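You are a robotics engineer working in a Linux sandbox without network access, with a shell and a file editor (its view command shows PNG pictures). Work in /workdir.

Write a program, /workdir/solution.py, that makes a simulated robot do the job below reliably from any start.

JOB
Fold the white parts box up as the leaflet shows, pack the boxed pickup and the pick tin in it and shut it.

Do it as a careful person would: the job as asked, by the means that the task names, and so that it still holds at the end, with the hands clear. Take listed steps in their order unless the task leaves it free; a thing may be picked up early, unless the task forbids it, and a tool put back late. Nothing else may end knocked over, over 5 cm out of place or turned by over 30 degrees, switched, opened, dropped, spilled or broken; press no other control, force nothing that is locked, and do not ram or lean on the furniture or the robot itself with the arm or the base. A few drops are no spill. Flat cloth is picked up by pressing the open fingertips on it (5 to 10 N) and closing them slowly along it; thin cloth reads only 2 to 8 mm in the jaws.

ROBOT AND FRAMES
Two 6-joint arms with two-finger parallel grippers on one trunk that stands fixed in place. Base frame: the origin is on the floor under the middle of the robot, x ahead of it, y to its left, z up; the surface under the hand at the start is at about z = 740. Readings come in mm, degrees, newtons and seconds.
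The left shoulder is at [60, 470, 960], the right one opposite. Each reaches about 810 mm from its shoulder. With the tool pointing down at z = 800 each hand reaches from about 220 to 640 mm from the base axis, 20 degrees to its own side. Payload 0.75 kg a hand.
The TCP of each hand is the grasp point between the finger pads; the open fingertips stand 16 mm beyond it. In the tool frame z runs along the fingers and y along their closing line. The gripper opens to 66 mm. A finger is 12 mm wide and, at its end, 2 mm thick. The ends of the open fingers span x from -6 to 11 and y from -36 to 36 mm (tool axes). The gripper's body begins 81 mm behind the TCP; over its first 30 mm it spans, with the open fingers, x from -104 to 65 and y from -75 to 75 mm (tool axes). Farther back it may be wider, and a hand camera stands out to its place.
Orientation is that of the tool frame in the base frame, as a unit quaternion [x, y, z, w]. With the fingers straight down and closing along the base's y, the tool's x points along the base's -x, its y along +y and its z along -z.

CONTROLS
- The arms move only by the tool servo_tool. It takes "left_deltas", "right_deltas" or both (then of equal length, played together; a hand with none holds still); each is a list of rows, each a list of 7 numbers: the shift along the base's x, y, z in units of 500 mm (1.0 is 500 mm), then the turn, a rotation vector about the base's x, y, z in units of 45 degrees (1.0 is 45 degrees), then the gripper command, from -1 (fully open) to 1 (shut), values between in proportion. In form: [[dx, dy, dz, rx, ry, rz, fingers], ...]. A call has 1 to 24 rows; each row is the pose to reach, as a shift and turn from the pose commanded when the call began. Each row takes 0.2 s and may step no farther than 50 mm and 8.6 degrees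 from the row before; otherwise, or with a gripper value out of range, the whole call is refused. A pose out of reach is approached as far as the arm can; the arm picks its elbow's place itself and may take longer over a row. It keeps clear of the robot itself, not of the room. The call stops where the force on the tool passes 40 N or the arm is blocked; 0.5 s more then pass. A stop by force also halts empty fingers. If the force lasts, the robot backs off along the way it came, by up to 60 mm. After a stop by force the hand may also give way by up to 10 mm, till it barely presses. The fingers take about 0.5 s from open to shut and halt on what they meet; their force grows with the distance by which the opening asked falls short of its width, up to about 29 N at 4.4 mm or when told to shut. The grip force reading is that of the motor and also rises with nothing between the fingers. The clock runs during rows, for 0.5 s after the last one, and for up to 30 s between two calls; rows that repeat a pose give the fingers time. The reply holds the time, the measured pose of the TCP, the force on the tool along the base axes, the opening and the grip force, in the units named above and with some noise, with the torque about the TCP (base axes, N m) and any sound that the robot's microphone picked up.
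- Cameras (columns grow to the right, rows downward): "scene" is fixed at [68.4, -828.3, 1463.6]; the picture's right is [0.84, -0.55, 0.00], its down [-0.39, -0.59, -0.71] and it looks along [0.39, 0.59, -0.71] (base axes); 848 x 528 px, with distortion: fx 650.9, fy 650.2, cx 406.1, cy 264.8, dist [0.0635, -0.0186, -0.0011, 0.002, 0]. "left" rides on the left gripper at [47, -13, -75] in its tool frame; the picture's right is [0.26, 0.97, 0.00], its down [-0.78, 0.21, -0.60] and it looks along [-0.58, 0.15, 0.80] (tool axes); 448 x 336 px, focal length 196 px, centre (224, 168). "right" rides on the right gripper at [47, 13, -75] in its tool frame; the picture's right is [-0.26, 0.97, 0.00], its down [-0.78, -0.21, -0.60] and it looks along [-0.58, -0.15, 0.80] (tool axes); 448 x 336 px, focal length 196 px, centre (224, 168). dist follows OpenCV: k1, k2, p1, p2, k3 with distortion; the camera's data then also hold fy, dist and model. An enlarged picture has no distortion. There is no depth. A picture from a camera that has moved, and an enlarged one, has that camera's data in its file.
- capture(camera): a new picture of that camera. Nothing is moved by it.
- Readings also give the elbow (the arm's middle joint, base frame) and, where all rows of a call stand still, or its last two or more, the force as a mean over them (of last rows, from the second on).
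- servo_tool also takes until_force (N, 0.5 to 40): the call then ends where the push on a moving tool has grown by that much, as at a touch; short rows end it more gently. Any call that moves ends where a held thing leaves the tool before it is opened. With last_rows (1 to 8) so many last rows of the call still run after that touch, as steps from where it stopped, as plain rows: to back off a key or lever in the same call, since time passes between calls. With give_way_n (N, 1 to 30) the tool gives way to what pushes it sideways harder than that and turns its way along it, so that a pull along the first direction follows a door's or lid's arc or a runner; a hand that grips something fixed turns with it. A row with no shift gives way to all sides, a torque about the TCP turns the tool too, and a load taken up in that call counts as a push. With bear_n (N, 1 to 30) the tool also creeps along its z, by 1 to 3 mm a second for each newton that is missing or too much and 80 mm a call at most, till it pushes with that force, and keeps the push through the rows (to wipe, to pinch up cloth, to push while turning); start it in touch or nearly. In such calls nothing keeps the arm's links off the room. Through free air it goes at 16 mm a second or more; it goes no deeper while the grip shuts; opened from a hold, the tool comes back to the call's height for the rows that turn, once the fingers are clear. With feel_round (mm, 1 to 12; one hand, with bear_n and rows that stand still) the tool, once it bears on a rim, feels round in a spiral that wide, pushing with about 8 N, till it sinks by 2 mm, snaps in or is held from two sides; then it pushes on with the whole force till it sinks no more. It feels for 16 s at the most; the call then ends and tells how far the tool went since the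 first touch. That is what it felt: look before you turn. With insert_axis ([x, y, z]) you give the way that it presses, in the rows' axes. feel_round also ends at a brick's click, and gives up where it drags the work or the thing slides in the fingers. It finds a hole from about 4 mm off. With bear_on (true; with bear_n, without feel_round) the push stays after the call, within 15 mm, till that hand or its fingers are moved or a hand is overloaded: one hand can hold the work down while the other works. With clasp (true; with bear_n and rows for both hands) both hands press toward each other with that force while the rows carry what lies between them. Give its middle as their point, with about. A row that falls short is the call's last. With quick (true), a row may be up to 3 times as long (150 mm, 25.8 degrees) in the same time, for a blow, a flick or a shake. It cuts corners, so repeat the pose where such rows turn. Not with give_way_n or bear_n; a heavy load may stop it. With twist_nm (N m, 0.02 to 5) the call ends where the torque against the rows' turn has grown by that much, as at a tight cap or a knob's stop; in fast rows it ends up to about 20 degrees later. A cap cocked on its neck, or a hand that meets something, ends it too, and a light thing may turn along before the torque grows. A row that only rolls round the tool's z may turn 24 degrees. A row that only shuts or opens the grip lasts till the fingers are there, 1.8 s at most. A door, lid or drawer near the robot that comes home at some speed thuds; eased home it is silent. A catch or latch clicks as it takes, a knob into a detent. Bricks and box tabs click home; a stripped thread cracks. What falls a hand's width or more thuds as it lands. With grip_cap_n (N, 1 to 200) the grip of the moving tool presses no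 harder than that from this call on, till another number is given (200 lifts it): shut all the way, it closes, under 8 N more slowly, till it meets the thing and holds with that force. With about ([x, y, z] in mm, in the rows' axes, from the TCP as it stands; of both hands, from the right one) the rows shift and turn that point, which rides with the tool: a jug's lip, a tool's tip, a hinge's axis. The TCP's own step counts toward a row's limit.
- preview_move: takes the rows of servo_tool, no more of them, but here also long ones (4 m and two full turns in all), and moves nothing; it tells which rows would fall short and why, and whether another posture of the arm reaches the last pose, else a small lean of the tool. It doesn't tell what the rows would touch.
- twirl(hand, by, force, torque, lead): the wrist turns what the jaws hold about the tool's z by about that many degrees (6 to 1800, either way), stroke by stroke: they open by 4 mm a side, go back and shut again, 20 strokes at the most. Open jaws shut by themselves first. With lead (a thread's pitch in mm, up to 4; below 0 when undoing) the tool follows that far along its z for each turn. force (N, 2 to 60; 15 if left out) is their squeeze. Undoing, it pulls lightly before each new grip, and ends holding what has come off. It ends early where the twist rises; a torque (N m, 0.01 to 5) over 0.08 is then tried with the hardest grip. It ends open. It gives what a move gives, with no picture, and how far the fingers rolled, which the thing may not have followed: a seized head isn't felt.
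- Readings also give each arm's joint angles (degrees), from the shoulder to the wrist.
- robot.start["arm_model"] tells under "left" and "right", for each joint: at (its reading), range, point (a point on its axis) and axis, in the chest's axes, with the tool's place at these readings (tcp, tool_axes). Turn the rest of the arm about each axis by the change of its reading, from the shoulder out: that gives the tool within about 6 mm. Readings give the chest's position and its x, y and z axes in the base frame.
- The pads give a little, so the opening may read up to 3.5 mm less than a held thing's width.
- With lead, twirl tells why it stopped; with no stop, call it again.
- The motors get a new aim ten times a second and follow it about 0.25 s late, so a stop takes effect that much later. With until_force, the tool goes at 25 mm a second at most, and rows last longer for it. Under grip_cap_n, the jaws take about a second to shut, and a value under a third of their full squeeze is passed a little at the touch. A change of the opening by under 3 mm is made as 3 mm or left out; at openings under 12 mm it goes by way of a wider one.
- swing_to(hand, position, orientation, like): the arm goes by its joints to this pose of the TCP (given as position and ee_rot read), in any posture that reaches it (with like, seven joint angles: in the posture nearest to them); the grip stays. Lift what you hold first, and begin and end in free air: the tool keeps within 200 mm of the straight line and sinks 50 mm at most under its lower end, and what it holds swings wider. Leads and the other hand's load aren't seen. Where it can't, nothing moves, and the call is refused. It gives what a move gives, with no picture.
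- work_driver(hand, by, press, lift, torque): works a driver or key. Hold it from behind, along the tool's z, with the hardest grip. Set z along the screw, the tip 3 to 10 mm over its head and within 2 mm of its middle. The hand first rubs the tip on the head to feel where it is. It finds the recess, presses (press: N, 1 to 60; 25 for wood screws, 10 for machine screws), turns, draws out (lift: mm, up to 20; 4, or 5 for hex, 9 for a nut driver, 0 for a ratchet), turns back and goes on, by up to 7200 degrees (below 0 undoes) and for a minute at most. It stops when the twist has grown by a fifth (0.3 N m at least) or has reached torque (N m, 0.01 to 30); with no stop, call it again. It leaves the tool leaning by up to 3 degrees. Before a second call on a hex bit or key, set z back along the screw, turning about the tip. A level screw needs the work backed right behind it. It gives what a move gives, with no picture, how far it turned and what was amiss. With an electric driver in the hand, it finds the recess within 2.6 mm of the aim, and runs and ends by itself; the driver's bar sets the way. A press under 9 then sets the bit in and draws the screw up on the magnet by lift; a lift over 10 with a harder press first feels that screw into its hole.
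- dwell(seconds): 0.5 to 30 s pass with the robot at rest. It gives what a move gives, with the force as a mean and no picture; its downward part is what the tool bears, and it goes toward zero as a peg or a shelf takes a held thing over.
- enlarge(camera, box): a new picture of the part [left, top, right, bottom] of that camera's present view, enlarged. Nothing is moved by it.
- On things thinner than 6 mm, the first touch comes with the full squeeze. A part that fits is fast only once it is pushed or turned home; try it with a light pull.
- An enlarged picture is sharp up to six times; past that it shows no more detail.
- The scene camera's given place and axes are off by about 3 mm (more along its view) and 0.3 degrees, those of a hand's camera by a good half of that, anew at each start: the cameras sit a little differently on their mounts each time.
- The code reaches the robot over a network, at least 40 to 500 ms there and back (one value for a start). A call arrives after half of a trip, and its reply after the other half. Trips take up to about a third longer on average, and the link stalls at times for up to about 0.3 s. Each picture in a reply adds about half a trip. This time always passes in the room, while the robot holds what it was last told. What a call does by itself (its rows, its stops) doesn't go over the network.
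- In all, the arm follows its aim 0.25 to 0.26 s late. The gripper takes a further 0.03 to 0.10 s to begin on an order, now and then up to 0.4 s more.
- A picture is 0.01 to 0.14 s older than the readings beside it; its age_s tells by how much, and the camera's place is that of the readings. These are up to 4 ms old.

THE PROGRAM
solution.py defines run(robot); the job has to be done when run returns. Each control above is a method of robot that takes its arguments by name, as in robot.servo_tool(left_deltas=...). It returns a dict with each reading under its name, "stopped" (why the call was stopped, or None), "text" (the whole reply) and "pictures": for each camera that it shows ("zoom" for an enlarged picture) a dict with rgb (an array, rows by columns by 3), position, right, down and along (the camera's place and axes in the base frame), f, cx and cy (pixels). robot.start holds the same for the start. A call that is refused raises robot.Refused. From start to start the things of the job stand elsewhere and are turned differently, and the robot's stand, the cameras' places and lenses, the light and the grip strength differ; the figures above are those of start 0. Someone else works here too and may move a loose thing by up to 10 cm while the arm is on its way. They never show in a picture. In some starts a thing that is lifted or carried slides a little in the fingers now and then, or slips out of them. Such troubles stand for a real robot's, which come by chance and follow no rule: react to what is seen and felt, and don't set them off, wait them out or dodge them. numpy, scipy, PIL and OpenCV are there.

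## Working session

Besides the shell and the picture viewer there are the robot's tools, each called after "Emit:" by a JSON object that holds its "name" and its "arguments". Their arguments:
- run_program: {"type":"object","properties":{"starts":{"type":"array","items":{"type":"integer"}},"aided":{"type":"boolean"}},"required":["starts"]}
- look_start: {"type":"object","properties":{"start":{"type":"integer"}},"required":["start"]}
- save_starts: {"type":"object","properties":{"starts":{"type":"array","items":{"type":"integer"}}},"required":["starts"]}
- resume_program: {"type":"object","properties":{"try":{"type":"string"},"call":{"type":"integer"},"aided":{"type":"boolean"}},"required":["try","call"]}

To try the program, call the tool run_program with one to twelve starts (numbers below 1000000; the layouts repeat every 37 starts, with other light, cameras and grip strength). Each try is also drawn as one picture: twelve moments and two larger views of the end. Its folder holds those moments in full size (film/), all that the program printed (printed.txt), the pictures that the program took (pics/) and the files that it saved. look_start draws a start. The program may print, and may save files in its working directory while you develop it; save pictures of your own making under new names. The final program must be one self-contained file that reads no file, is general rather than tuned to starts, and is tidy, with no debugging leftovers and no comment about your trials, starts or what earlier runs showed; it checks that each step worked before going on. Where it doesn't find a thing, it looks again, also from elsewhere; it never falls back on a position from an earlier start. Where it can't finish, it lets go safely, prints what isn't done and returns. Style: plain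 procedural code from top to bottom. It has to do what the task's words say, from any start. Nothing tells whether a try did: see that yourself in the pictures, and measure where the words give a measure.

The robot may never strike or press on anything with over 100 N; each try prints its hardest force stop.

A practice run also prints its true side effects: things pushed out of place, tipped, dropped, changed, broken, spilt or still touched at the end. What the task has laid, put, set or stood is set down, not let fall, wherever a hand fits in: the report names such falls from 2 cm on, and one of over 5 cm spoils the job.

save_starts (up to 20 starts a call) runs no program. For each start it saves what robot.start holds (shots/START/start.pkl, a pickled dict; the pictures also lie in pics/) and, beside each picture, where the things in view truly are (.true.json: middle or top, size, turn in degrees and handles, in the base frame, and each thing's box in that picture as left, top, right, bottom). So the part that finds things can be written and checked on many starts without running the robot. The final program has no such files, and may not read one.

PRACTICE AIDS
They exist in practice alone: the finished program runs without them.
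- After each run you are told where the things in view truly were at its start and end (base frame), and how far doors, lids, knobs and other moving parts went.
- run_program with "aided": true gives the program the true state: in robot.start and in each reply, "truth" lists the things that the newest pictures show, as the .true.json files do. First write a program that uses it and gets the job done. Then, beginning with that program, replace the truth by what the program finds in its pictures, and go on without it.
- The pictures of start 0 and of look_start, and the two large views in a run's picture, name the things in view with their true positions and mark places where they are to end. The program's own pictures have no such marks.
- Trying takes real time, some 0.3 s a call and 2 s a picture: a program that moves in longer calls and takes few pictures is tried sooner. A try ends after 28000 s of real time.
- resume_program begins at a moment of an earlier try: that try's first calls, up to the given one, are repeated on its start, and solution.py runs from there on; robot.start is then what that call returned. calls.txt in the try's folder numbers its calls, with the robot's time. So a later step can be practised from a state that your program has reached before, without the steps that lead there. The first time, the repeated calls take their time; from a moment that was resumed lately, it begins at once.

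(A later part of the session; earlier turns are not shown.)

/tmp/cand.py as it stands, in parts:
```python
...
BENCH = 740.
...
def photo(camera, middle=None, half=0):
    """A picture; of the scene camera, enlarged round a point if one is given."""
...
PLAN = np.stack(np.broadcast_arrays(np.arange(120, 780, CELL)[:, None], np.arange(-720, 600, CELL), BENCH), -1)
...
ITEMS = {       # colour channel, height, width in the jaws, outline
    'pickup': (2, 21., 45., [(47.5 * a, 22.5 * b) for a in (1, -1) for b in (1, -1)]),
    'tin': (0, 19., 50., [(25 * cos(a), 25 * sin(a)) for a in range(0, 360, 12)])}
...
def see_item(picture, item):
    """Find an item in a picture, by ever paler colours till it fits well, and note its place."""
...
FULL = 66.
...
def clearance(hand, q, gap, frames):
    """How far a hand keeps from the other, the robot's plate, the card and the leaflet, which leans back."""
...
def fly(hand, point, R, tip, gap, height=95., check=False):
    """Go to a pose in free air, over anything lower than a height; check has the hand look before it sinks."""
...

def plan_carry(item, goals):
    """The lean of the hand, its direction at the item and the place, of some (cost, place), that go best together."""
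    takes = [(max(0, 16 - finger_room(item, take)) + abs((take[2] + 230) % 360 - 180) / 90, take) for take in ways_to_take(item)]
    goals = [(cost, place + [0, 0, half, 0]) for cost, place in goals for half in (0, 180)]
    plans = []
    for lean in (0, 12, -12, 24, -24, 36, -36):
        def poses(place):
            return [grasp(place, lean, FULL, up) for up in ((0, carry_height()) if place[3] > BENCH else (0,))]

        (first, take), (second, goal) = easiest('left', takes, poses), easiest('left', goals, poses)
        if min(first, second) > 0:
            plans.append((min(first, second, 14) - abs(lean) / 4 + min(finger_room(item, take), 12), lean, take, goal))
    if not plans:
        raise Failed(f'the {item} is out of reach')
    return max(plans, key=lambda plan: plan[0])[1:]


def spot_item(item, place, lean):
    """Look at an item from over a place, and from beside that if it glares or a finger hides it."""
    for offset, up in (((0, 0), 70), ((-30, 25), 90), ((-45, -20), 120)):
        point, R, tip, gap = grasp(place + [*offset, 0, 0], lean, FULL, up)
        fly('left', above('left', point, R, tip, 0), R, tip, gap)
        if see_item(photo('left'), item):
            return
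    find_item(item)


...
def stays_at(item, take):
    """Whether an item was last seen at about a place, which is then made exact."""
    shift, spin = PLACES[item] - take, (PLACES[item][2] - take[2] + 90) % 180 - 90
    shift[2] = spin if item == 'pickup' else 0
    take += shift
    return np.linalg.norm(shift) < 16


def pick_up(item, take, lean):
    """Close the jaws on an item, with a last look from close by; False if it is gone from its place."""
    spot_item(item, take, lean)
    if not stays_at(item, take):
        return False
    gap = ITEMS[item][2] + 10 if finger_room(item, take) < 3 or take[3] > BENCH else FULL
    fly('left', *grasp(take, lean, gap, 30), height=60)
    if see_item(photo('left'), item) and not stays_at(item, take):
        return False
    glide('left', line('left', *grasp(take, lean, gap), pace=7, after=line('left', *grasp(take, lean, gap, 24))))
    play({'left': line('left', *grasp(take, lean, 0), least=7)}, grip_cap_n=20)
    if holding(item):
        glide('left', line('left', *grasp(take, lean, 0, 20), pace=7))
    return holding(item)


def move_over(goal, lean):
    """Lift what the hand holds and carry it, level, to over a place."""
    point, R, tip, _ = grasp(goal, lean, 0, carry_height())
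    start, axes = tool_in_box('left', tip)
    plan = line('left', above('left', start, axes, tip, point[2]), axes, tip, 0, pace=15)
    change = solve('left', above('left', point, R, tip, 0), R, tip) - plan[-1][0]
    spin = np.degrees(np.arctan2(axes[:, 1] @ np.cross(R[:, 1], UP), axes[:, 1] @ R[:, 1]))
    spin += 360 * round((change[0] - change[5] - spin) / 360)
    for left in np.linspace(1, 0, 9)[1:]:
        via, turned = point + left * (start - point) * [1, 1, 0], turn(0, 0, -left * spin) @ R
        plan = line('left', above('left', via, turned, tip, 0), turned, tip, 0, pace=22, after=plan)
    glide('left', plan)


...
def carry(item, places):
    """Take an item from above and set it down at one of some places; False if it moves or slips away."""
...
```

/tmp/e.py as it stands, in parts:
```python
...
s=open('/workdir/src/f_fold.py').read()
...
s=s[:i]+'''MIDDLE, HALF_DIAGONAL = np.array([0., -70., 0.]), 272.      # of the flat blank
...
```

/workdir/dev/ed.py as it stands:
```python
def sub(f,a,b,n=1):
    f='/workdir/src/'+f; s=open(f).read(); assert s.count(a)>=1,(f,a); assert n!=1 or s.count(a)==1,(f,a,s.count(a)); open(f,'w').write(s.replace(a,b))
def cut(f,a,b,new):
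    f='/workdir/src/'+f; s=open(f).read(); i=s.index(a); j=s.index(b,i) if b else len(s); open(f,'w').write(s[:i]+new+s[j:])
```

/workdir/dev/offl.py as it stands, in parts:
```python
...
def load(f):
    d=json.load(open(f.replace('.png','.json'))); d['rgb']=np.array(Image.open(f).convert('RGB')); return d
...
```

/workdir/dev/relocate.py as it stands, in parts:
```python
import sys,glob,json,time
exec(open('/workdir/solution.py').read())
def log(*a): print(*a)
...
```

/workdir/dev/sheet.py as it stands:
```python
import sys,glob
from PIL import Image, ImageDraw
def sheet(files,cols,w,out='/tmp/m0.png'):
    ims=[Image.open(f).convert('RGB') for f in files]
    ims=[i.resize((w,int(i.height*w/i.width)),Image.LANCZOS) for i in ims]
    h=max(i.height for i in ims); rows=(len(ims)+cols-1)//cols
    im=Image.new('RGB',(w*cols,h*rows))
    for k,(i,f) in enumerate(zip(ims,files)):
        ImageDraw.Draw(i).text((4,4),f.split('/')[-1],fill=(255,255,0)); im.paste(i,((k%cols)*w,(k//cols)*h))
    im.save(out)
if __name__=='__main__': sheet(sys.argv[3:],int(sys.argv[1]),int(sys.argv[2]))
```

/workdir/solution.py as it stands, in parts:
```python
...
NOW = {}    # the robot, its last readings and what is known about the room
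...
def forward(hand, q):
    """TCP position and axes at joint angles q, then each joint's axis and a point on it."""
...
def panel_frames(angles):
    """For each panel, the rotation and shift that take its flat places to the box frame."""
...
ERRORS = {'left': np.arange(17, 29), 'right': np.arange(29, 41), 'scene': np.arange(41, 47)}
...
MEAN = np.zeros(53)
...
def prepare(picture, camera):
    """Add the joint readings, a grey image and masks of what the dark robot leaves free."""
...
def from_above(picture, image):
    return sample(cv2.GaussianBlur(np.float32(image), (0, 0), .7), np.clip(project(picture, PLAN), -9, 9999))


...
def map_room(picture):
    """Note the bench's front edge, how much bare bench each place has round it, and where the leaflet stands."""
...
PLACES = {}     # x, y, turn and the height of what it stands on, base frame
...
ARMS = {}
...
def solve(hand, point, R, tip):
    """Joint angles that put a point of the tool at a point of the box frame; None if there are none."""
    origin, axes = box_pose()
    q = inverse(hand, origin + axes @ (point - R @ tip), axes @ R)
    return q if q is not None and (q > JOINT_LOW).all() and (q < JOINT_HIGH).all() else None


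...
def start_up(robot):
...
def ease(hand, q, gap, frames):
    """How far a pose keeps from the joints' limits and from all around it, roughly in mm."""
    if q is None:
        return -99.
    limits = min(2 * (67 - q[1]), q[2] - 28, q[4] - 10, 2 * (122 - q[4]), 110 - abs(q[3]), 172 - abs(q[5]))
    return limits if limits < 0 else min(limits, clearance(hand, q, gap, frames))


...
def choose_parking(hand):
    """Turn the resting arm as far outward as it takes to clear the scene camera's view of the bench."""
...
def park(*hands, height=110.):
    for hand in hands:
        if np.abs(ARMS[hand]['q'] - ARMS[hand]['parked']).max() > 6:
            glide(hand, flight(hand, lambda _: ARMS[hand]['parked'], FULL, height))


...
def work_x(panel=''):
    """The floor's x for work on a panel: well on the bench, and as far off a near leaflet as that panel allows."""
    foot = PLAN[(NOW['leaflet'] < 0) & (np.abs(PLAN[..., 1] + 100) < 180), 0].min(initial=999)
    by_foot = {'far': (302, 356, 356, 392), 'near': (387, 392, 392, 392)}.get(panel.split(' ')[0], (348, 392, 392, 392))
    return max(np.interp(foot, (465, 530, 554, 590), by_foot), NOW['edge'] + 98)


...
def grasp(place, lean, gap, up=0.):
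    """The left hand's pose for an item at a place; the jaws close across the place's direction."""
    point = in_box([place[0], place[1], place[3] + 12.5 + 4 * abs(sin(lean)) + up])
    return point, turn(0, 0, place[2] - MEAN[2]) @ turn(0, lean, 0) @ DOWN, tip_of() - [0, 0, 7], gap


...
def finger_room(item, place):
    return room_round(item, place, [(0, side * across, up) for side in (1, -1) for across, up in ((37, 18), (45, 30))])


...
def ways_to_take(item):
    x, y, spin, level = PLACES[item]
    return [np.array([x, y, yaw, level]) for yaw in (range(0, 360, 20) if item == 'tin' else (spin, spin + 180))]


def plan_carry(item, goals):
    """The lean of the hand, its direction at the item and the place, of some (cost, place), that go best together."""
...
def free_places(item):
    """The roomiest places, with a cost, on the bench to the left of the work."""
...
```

View /workdir/runs/082_start259/film.png

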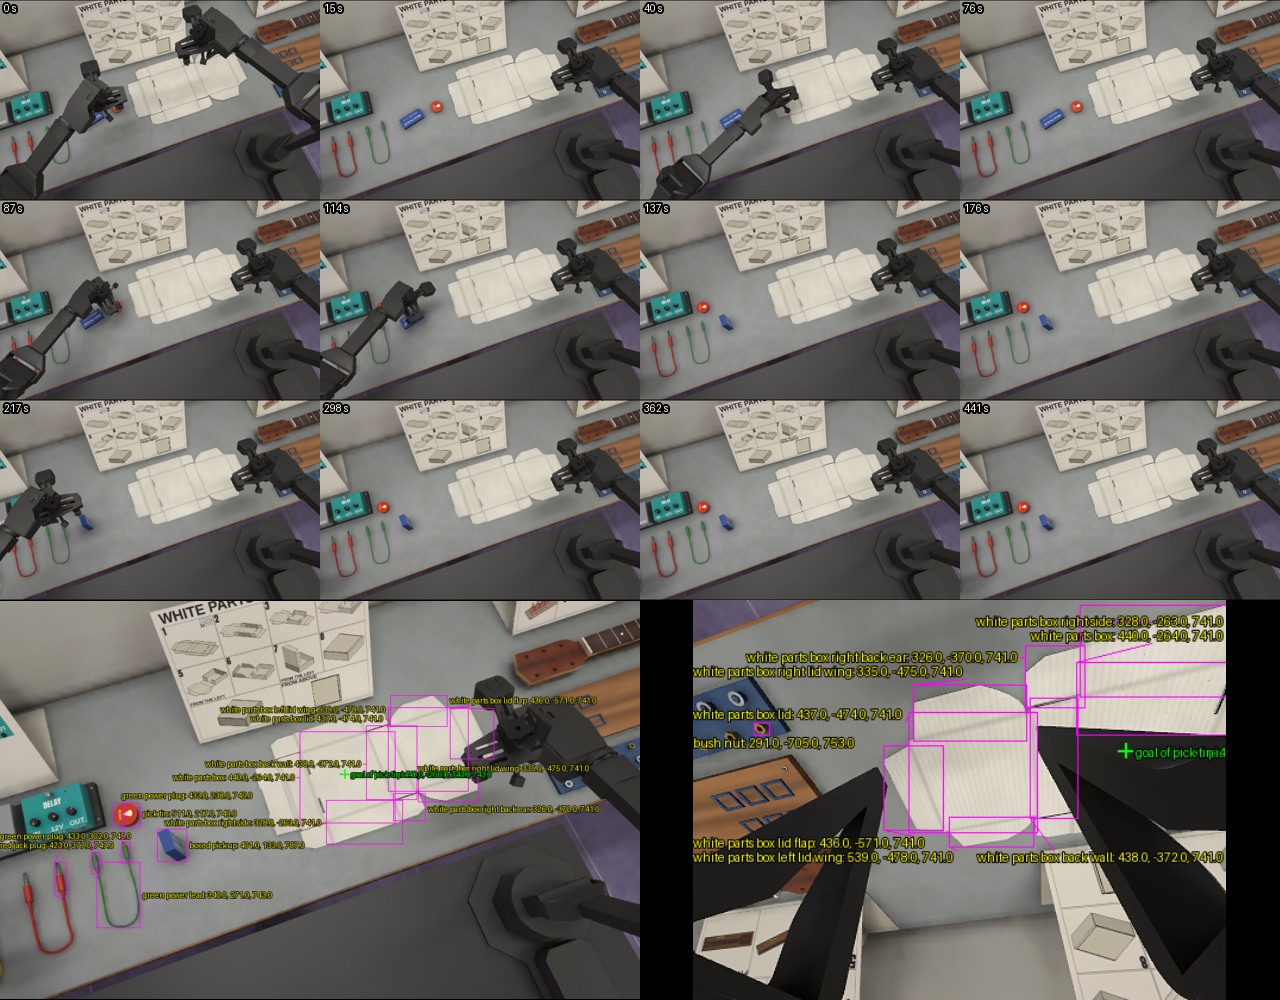

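View /workdir/runs/082_start256/film.png

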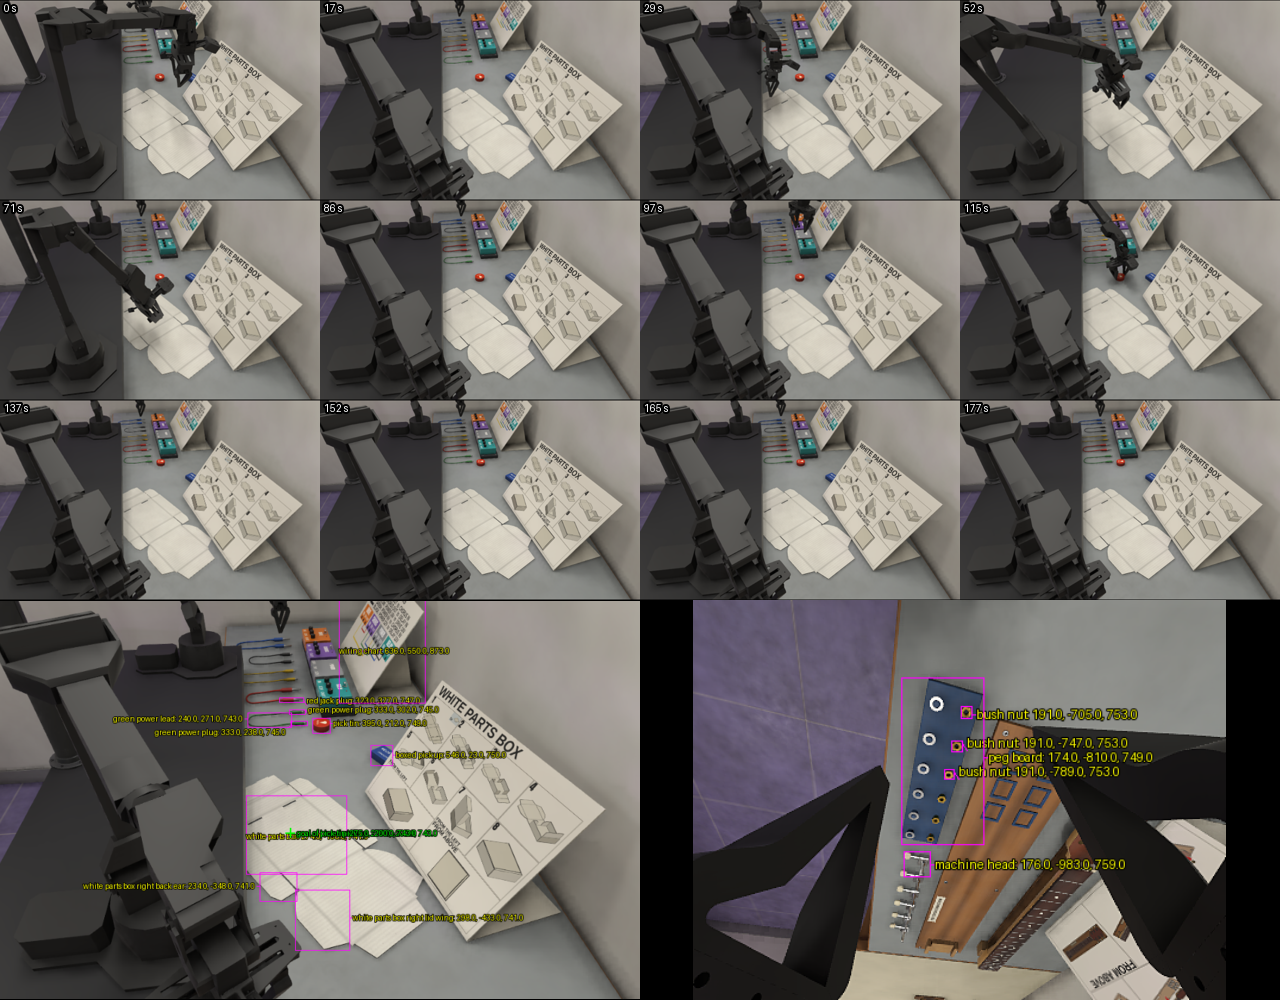

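```bash
cd /workdir && sed -n 56,82p runs/082_start259/calls.txt | tr '\n' ';'; echo; for n in 073 077 080 090; do cat runs/082_start259/pics/${n}_left.json; echo; done; python3 dev/sheet.py 4 440 runs/082_start259/pics/{077_left,080_left,088_scene,090_left,094_left,098_left}.png runs/082_start259/film/05* runs/082_start259/film/06*; cat dev/evali.py | head -40; cat dev/room_test.py | head -40; grep -n -A48 "^def map_room" solution.py
```

```text
56 106.5 s servo_tool;57 107.4 s servo_tool;58 107.5 s capture;59 113.9 s servo_tool;60 114.8 s servo_tool;61 114.9 s capture;62 116.0 s servo_tool;63 116.9 s servo_tool;64 117.0 s capture;65 118.8 s servo_tool;66 121.0 s servo_tool;67 122.5 s servo_tool;68 124.1 s servo_tool;69 128.3 s servo_tool;70 128.4 s capture;71 132.6 s servo_tool;72 132.7 s capture;73 137.1 s servo_tool;74 140.1 s servo_tool;75 140.2 s capture;76 143.6 s servo_tool;77 147.4 s servo_tool;78 147.5 s capture;79 152.0 s servo_tool;80 155.3 s servo_tool;81 155.4 s capture;82 159.2 s servo_tool;
{"position": [534.2, 198.2, 920.0], "right": [-0.9379, -0.333, 0.0978], "down": [-0.2768, 0.8878, 0.3679], "along": [-0.2093, 0.318, -0.9247], "f": 196.4, "cx": 224.0, "cy": 168.0, "age_s": 0.025}
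{"position": [403.4, 137.4, 912.3], "right": [0.8302, 0.5574, -0.0086], "down": [0.5035, -0.7431, 0.4408], "along": [0.2393, -0.3703, -0.8976], "f": 196.4, "cx": 224.0, "cy": 168.0, "age_s": 0.045}
{"position": [404.0, 137.6, 872.9], "right": [0.8269, 0.5621, -0.0165], "down": [0.5106, -0.7382, 0.4409], "along": [0.2357, -0.3731, -0.8973], "f": 196.4, "cx": 224.0, "cy": 168.0, "age_s": 0.024}
{"position": [385.4, 105.2, 1063.5], "right": [-0.3015, 0.9524, -0.0449], "down": [0.7944, 0.277, 0.5406], "along": [0.5274, 0.1274, -0.84], "f": 196.4, "cx": 224.0, "cy": 168.0, "age_s": 0.046}
# usage: evali.py solution_file runs...   -> item looks replayed offline
import sys,os,glob,time
from multiprocessing import Pool
exec(open(sys.argv[1]).read())
cv2.setNumThreads(1)
def log(*a): pass
def behind_robot(p): return np.zeros(p['grey'].shape,np.uint8)
def one(f):
    pic,m,item,mount,T=pickle.load(open(f,'rb')); MEAN[:]=m; NOW['mount']=mount; DEV.update(truth=T,offline=True); PLACES.clear()
    got=[]; globals()['show_item']=lambda c,i,fits: got.extend(fits)
    pic=prepare(pic,pic['camera']); t0=time.time(); ok=see_item(pic,item); t=item_truth(item)
    name=f.split('/')[-2][:3]+'_'+f.split('/')[-2][9:]+':'+str(sorted(glob.glob(os.path.dirname(f)+'/i*.pkl')).index(f))
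    off=MEAN[:2]-true_place()[:2] if 'white parts box' in T else 0
    if not ok or t is None: return name,item,pic['camera'],ok,None,None,time.time()-t0
    p=PLACES[item]; return name,item,pic['camera'],ok,np.r_[p[:2]-t[:2],((p[2]-t[3]+90)%180-90)*(item=='pickup')],got[0][1],time.time()-t0
if __name__=='__main__':
    files=[f for r in sys.argv[2:] for d in sorted(glob.glob(f'/workdir/runs/{r}*')) for f in sorted(glob.glob(d+'/i*.pkl'))]
    with Pool(2) as P: res=P.map(one,files,4)
    print(len(res),'looks; unseen:',' '.join(f'{r[0]}{r[1][0]}{r[2][0]}' for r in res if not r[3]))
    print('FAR',' '.join(f'{r[0]}{r[1][0]}{r[2][0]}{r[4]}m{r[5]:.1f}' for r in res if r[4] is not None and (np.abs(r[4])>[9,9,4]).any()))
    m=np.array([r[5] for r in res if r[5] is not None]); print('miss pct',np.percentile(m,[50,90,97,100]),'time',np.mean([r[6] for r in res]),max(r[6] for r in res))
import sys,os,pickle,json,time,glob,cv2,numpy as np
sys.path.insert(0,'/workdir'); os.makedirs('/tmp/rt',exist_ok=True); os.chdir('/tmp/rt'); os.system('rm -f /tmp/rt/*')
import solution as S
S.DEV['offline']=True; S.log=lambda *a:None
M,C=S.MEAN.copy(),S.COVARIANCE.copy()
class R: pass
for s in range(20):
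    r=R(); r.start=pickle.load(open(f'/workdir/shots/{s}/start.pkl','rb')); S.MEAN[:]=M; S.COVARIANCE[:]=C; S.PLACES.clear()
    S.start_up(r); pic=S.NOW['overview']; T={x['name']:x for x in json.load(open(f'/workdir/shots/{s}/pics/000_scene.true.json'))['things']}
    S.MEAN[:3]=400,-100,0; t=time.time(); c=S.search(pic); t=time.time()-t
    b=T['white parts box']; tr=np.array([*b['centre'][:2],b['yaw']%360-180]); S.MEAN[:3]=c[0]; S.expect(S.PLACE,None,[5,5,2]); ok=S.look([pic])
    out=f'{s} {t:.1f}s {np.array(c[0])-tr} {ok} {S.MEAN[:3]-tr}'
    for it,n in (('pickup','boxed pickup'),('tin','pick tin')):
        for cam,p in (('s',pic),('l',S.prepare(r.start['pictures']['left'],'left')))[::-1]:
            if S.see_item(p,it) and n in T:
                e=S.PLACES[it][:3]-[*T[n]['centre'][:2],T[n]['yaw']]; e[2]=(e[2]+90)%180-90 if it=='pickup' else 0; out+=f' {it[0]}{cam}{np.round(e).astype(int)}'
            else: out+=f' {it[0]}{cam}-'
    S.map_room(pic); print(out,S.NOW['edge'])
ims=[cv2.imread(f) for f in sorted(glob.glob('s*_room.png'))]
cv2.imwrite('/tmp/m0.png',np.vstack([np.hstack(ims[i:i+4]) for i in range(0,20,4)]))
558:def map_room(picture):
559-    """Note the bench's front edge, how much bare bench each place has round it, and where the leaflet stands."""
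560-    rgb, visible = from_above(picture, picture['rgb']), from_above(picture, picture['free']) > .99
561-    own = covered_by(picture, panel_corners() + [item_corners(item, PLACES[item]) for item in PLACES], 12)
562-    middle = (np.abs(PLAN[..., :2] - [440, -50]) < [110, 380]).all(2)
563-    rgb = (rgb + 5) / (np.median(rgb[middle & visible & ~own], axis=0) + 5)
564-    shade = rgb.mean(2)
565-    smooth = np.linalg.norm(np.gradient(np.log(cv2.GaussianBlur(shade, (0, 0), .8))), axis=0) < .035
566-    plain = cv2.morphologyEx(np.uint8(visible & smooth & (np.ptp(rgb, axis=2) < .12 * shade) & ~own), cv2.MORPH_OPEN, disc(2))
567-    count, labels = cv2.connectedComponents(plain, connectivity=4)
568-    patches = [labels == k for k in range(1, count)]
569-    patches = [patch for patch in patches if patch.sum() > 300 and .75 < np.median(shade[patch]) < 1.13]
570-    bare = np.any([patch for patch in patches if PLAN[patch][:, 0].max() > 330 and PLAN[patch][:, 0].min() < 520], axis=0)
571-    NOW['edge'] = PLAN[np.argmax(bare.sum(1) > 25), 0, 0] - 2 * CELL
572-    _, labels, sizes, _ = cv2.connectedComponentsWithStats(np.uint8(~(bare | own & (PLAN[..., 0] > NOW['edge']))))
573-    NOW['room'] = distance_from((labels > 0) & (sizes[labels, cv2.CC_STAT_AREA] > 25))
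574-    bright = np.uint8(~np.any(patches, axis=0) & ~own & (shade > .9) & (PLAN[..., 0] > 440))
575-    bright = cv2.morphologyEx(cv2.morphologyEx(bright, cv2.MORPH_CLOSE, disc(2)), cv2.MORPH_OPEN, disc(6))
576-    behind = np.zeros_like(bright)
577-    for outline in cv2.findContours(bright, cv2.RETR_EXTERNAL, cv2.CHAIN_APPROX_SIMPLE)[0]:
578-        if cv2.contourArea(outline) > 1000:
579-            cv2.fillConvexPoly(behind, cv2.convexHull(outline), 1)
580-    NOW['leaflet'] = distance_from(behind > 0)
581-
582-
583-# ---------------------------------------------------------------- seeing the things to pack
584-
585-ITEMS = {       # colour channel, height, width in the jaws, outline
586-    'pickup': (2, 21., 45., [(47.5 * a, 22.5 * b) for a in (1, -1) for b in (1, -1)]),
587-    'tin': (0, 19., 50., [(25 * cos(a), 25 * sin(a)) for a in range(0, 360, 12)])}
588-PLACES = {}     # x, y, turn and the height of what it stands on, base frame
589-COMPASS = np.array([(cos(a), sin(a)) for a in range(0, 360, 8)])
590-
591-
592-def item_corners(item, place):
593-    _, height, _, outline = ITEMS[item]
594-    return np.array([(*at, z) for at in outline for z in (0, height)]) @ turn(0, 0, place[2]).T + place[[0, 1, 3]]
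595-
596-
597-def coloured(picture, channel, least):
598-    """Mask of the pixels that are blue (2) or red (0) by at least some share, whatever the colour of the light."""
599-    rgb = cv2.GaussianBlur(np.float32(picture['rgb']), (0, 0), .7 if least > .1 else 1.2)
600-    light = np.median(rgb[picture['grey'] > .45], axis=0)
601-    rgb *= 128 / light
602-    own, green, other = rgb[..., channel], rgb[..., 1], rgb[..., 2 - channel]
603-    mask = (own - np.maximum(green, other) > 5 + least * own) & (green - other < (1.2 if channel else .45) * (own - green))
604-    return cv2.morphologyEx(np.uint8(mask), cv2.MORPH_CLOSE, disc(2))
605-
606-
```

View /tmp/m0.png

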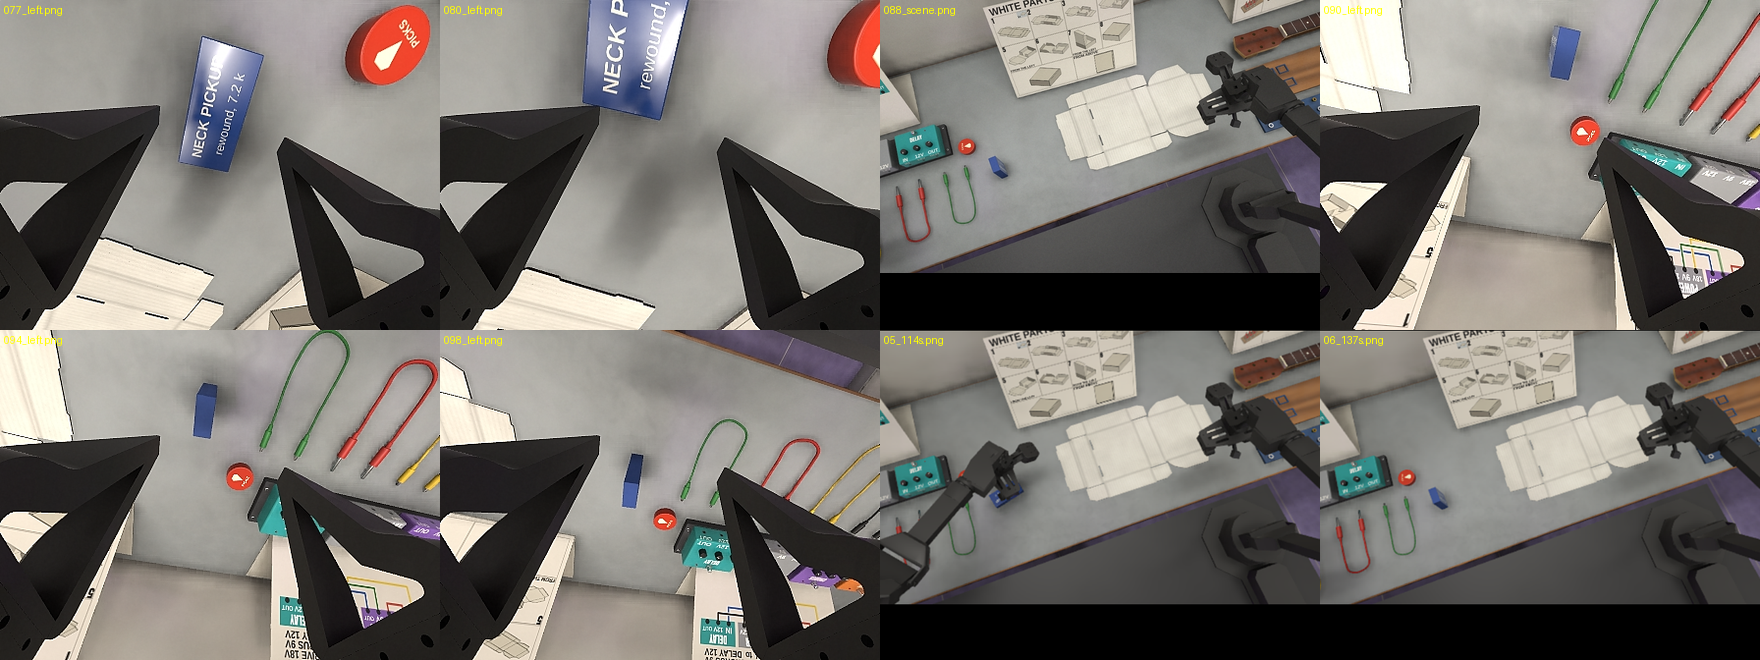

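Emit:
{"name": "save_starts", "arguments": {"starts": [256]}}

```text
shots/256: start.pkl, pics/000_scene.true.json, pics/000_right.true.json, pics/000_left.true.json
```

```bash
cd /workdir && grep -l "def pick_up" src/*.py; ls runs/082_start256/pics/*scene.png | tr '\n' ' '; cat > /tmp/r256.py <<'E'
import sys,importlib.util,numpy as np,pickle,json,glob,cv2
from PIL import Image
from scipy.spatial.transform import Rotation
np.set_printoptions(precision=1,suppress=True,linewidth=200)
spec=importlib.util.spec_from_file_location('S',sys.argv[1]); S=importlib.util.module_from_spec(spec); spec.loader.exec_module(S)
start=pickle.load(open('/workdir/shots/256/start.pkl','rb'))
class Fake:
    class Refused(Exception): pass
    def __init__(s): s.start=start
    def servo_tool(s,**k):
        r=dict(S.NOW['reply'],stopped=None,text='')
        for h in S.HANDS:
            if h+'_deltas' in k:
                p,R=S.forward(h,S.ARMS[h]['q']-S.MEAN[S.ERRORS[h][:6]])[:2]
                r[h+'_position']=p; r[h+'_ee_rot']=Rotation.from_matrix(R).as_quat(); r[h+'_gripper_width']=max(S.ARMS[h]['gap'],8)
        return r
S.start_up(Fake())
for h in S.HANDS: S.choose_parking(h)
S.park(*S.HANDS)
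f=sorted(glob.glob('/workdir/runs/082_start256/pics/*scene.png'))[3]; print(f)
pic=dict(start['pictures']['scene'],rgb=np.array(Image.open(f).convert('RGB')))
pic=S.prepare(pic,'scene'); S.MEAN[:3]=274,-198,31
S.PLACES['pickup']=np.array([546,23,-62,S.BENCH]); S.PLACES['tin']=np.array([370,66,0,S.BENCH])
S.map_room(pic); S.PLACES['tin']=np.array([395,212,0,S.BENCH])
print('edge',S.NOW['edge'],'work_x',S.work_x(),S.work_x('far side'),S.work_x('near side'))
rgb=np.uint8(S.from_above(pic,pic['rgb'])).copy(); L=S.NOW['leaflet']; rgb[L<0]=rgb[L<0]//2+np.uint8([120,0,0])
Image.fromarray(rgb[::-1,::-1]).resize((rgb.shape[1]*2,rgb.shape[0]*2)).save('/tmp/m0.png')
frames=S.panel_frames(S.MEAN[3:17])
for take in S.ways_to_take('pickup'):
    print(take,'finger',S.finger_room('pickup',take))
    for lean in (0,12,-12,24,-24,36,-36):
        p=S.grasp(take,lean,66); q=S.solve('left',*p[:3]); e=S.ease('left',q,66,frames)
        S.NOW['leaflet']=L*0+999; e2=S.ease('left',q,66,frames); S.NOW['leaflet']=L
        print('  ',lean,q,round(e),round(e2))
fp=S.free_places('pickup'); print(fp[:3])
try: print(S.plan_carry('pickup',fp))
except S.Failed as e: print(e)
E
python3 /tmp/r256.py solution.py
```

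```text
src/g_pack.py
runs/082_start256/pics/000_scene.png runs/082_start256/pics/004_scene.png runs/082_start256/pics/007_scene.png runs/082_start256/pics/053_scene.png runs/082_start256/pics/055_scene.png runs/082_start256/pics/056_scene.png runs/082_start256/pics/061_scene.png runs/082_start256/pics/087_scene.png runs/082_start256/pics/093_scene.png runs/082_start256/pics/095_scene.png runs/082_start256/pics/101_scene.png runs/082_start256/pics/103_scene.png runs/082_start256/pics/109_scene.png /workdir/runs/082_start256/pics/053_scene.png
edge 183.0 work_x 348.0 302.0 387.0
[546.  23. -62. 740.] finger 4.2
   0 None -99 -99
   12 None -99 -99
   -12 None -99 -99
   24 None -99 -99
   -24 [-39.9  64.5  42.8 -11.4  50.8  27.6] -30 5
   36 None -99 -99
   -36 [-38.4  57.5  61.4 -27.7  30.4  43.8] -29 19
[546.  23. 118. 740.] finger 4.2
   0 None -99 -99
   12 None -99 -99
   -12 None -99 -99
   24 [ -39.7   63.3   45.6  -11.7   49.3 -151.8] -29 7
   -24 None -99 -99
   36 [ -38.2   57.1   62.9  -28.8   29.5 -134.8] -29 19
   -36 None -99 -99
[(np.float64(-34.6), array([534., 217.,   0., 740.])), (np.float64(-33.97694243745301), array([534., 210.,   0., 740.])), (np.float64(-32.82258397823385), array([546., 217.,   0., 740.]))]
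the pickup is out of reach
```

View /tmp/m0.png

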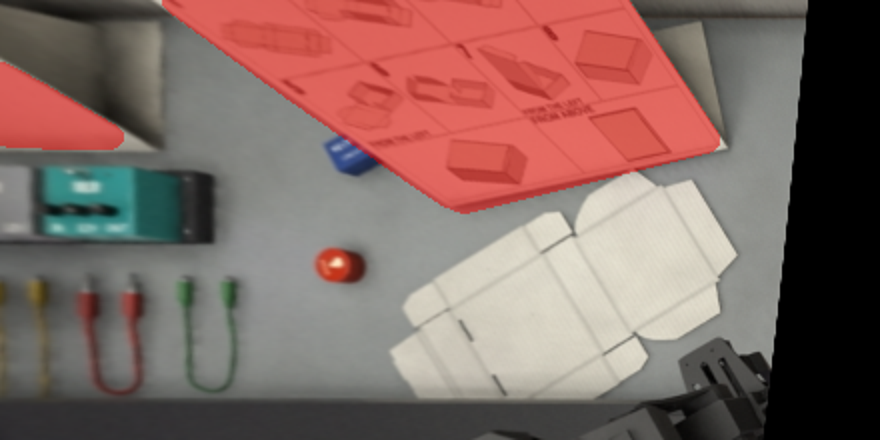

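```bash
cd /workdir && python3 - <<'E'
exec(open('/workdir/dev/ed.py').read())
import re
s=open('src/g_pack.py').read()
print(s[s.index('def plan_carry'):s.index('def spot_item')][:500]); print(s[s.index('def pick_up'):s.index('def move_over')])
E
python3 - <<'E'
s=open('/workdir/solution.py').read()
def sub(a,b):
    global s
    assert s.count(a)==1,a
    s=s.replace(a,b)
sub('''    """Close the jaws on an item, with a last look from close by; False if it is gone from its place."""
    spot_item(item, take, lean)
    if not stays_at(item, take):
        return False
    gap = ITEMS[item][2] + 10 if finger_room(item, take) < 3 or take[3] > BENCH else FULL
    fly('left', *grasp(take, lean, gap, 30), height=60)
    if see_item(photo('left'), item) and not stays_at(item, take):
        return False
''','''    """Close the jaws on an item; False if it is gone from its place.
    If the last look, from close by, does not show it, the hand goes up and looks once more."""
    for _ in range(2):
        spot_item(item, take, lean)
        if not stays_at(item, take):
            return False
        gap = ITEMS[item][2] + 10 if finger_room(item, take) < 3 or take[3] > BENCH else FULL
        fly('left', *grasp(take, lean, gap, 30), height=60)
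        if see_item(photo('left'), item):
            break
    if not stays_at(item, take):
        return False
''')
sub('''    """The lean of the hand, its direction at the item and the place, of some (cost, place), that go best together."""
''','''    """The lean of the hand, its direction at the item and the place, of some (cost, place), that go best together."""
    # The leaflet's patch on the map takes in bench that it only hides; where an item lies, there is room.
    NOW['leaflet'] = np.maximum(NOW['leaflet'], 65 - np.linalg.norm(PLAN[..., :2] - PLACES[item][:2], axis=2))
''')
open('/tmp/cand.py','w').write(s)
E
cat >> /tmp/r256.py <<'E'
S.photo=lambda *a:None; S.watch=lambda *a:None; S.holding=lambda i:S.ARMS['left']['gap']==0
looks=iter([True,False,True,True,True,True]); S.see_item=lambda *a:next(looks)
lean,take,goal=S.plan_carry('pickup',fp); print('work_x',S.work_x(),S.work_x('far side'),S.work_x('near side'))
old=S.play
def play(plans,**k):
    for h,pl in plans.items():
        if pl: print('  ',h,len(pl),S.forward(h,pl[-1][0])[0],'clear',round(min(S.clearance(h,q,g,frames) for q,_,g in pl)))
    return old(plans,**k)
S.play=play
print(S.carry('pickup',S.free_places))
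E
python3 /tmp/r256.py /tmp/cand.py | tail -22
```

```text
def plan_carry(item, goals):
    """The lean of the hand, its direction at the item and the place, of some (cost, place), that go best together."""
    takes = [(max(0, 16 - finger_room(item, take)) + abs((take[2] + 230) % 360 - 180) / 90, take) for take in ways_to_take(item)]
    goals = [(cost, place + [0, 0, half, 0]) for cost, place in goals for half in (0, 180)]
    plans = []
    for lean in (0, 12, -12, 24, -24, 36, -36):
        def poses(place):
            return [grasp(place, lean, FU
def pick_up(item, take, lean):
    """Close the jaws on an item, with a last look from close by; False if it is gone from its place."""
    spot_item(item, take, lean)
    if not stays_at(item, take):
        return False
    gap = ITEMS[item][2] + 10 if finger_room(item, take) < 3 or take[3] > BENCH else FULL
    fly('left', *grasp(take, lean, gap, 30), height=60)
    if see_item(photo('left'), item) and not stays_at(item, take):
        return False
    glide('left', line('left', *grasp(take, lean, gap), pace=7, after=line('left', *grasp(take, lean, gap, 24))))
    play({'left': line('left', *grasp(take, lean, 0), least=7)}, grip_cap_n=20)
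    rep(f'took {item}', 'left', grasp(take, lean, 0)[2])  # DEV
    if holding(item):
        glide('left', line('left', *grasp(take, lean, 0, 20), pace=7))
    return holding(item)



[(np.float64(-34.6), array([534., 217.,   0., 740.])), (np.float64(-33.97694243745301), array([534., 210.,   0., 740.])), (np.float64(-32.82258397823385), array([546., 217.,   0., 740.]))]
(-36, array([546.,  23., -62., 740.]), array([510., 196., 270., 740.]))
work_x 348.0 302.0 387.0
   left 17 [544.5  25.9 843.8] clear 35
   left 1 [544.5  25.9 833.6] clear 41
   left 1 [544.5  25.9 808.8] clear 31
   left 1 [544.5  25.9 793.6] clear 25
   left 4 [544.5  25.9 843.8] clear 33
   left 1 [544.5  25.9 833.6] clear 41
   left 1 [544.5  25.9 808.8] clear 31
   left 1 [544.5  25.9 793.6] clear 25
   left 5 [544.5  25.9 763.6] clear 13
   left 7 [544.5  25.9 763.6] clear 35
   left 3 [544.5  25.9 783.6] clear 37
   left 17 [510.  199.3 797.6] clear 34
   left 2 [510.  199.3 777.6] clear 52
   left 5 [510.  199.3 762.6] clear 37
   left 4 [510.  199.3 762.6] clear 37
   left 4 [510.  199.3 844.4] clear 57
   left 1 [510.  199.3 843.8] clear 117
   left 1 [510.  199.3 833.6] clear 108
True
```

```bash
cd /workdir && cp /tmp/cand.py solution.py && cp solution.py bak/final_1631.py && python3 -c "import ast;ast.parse(open('solution.py').read())" && python3 /tmp/lint.py && diff bak/final_1542.py solution.py | wc -l
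```

```text
undefined {'trouble', 'np', 'contextlib', 'partial', 'cv2', 'itertools', 'least_squares', 'Rotation'}
unused ['run']
130
[]
22
```

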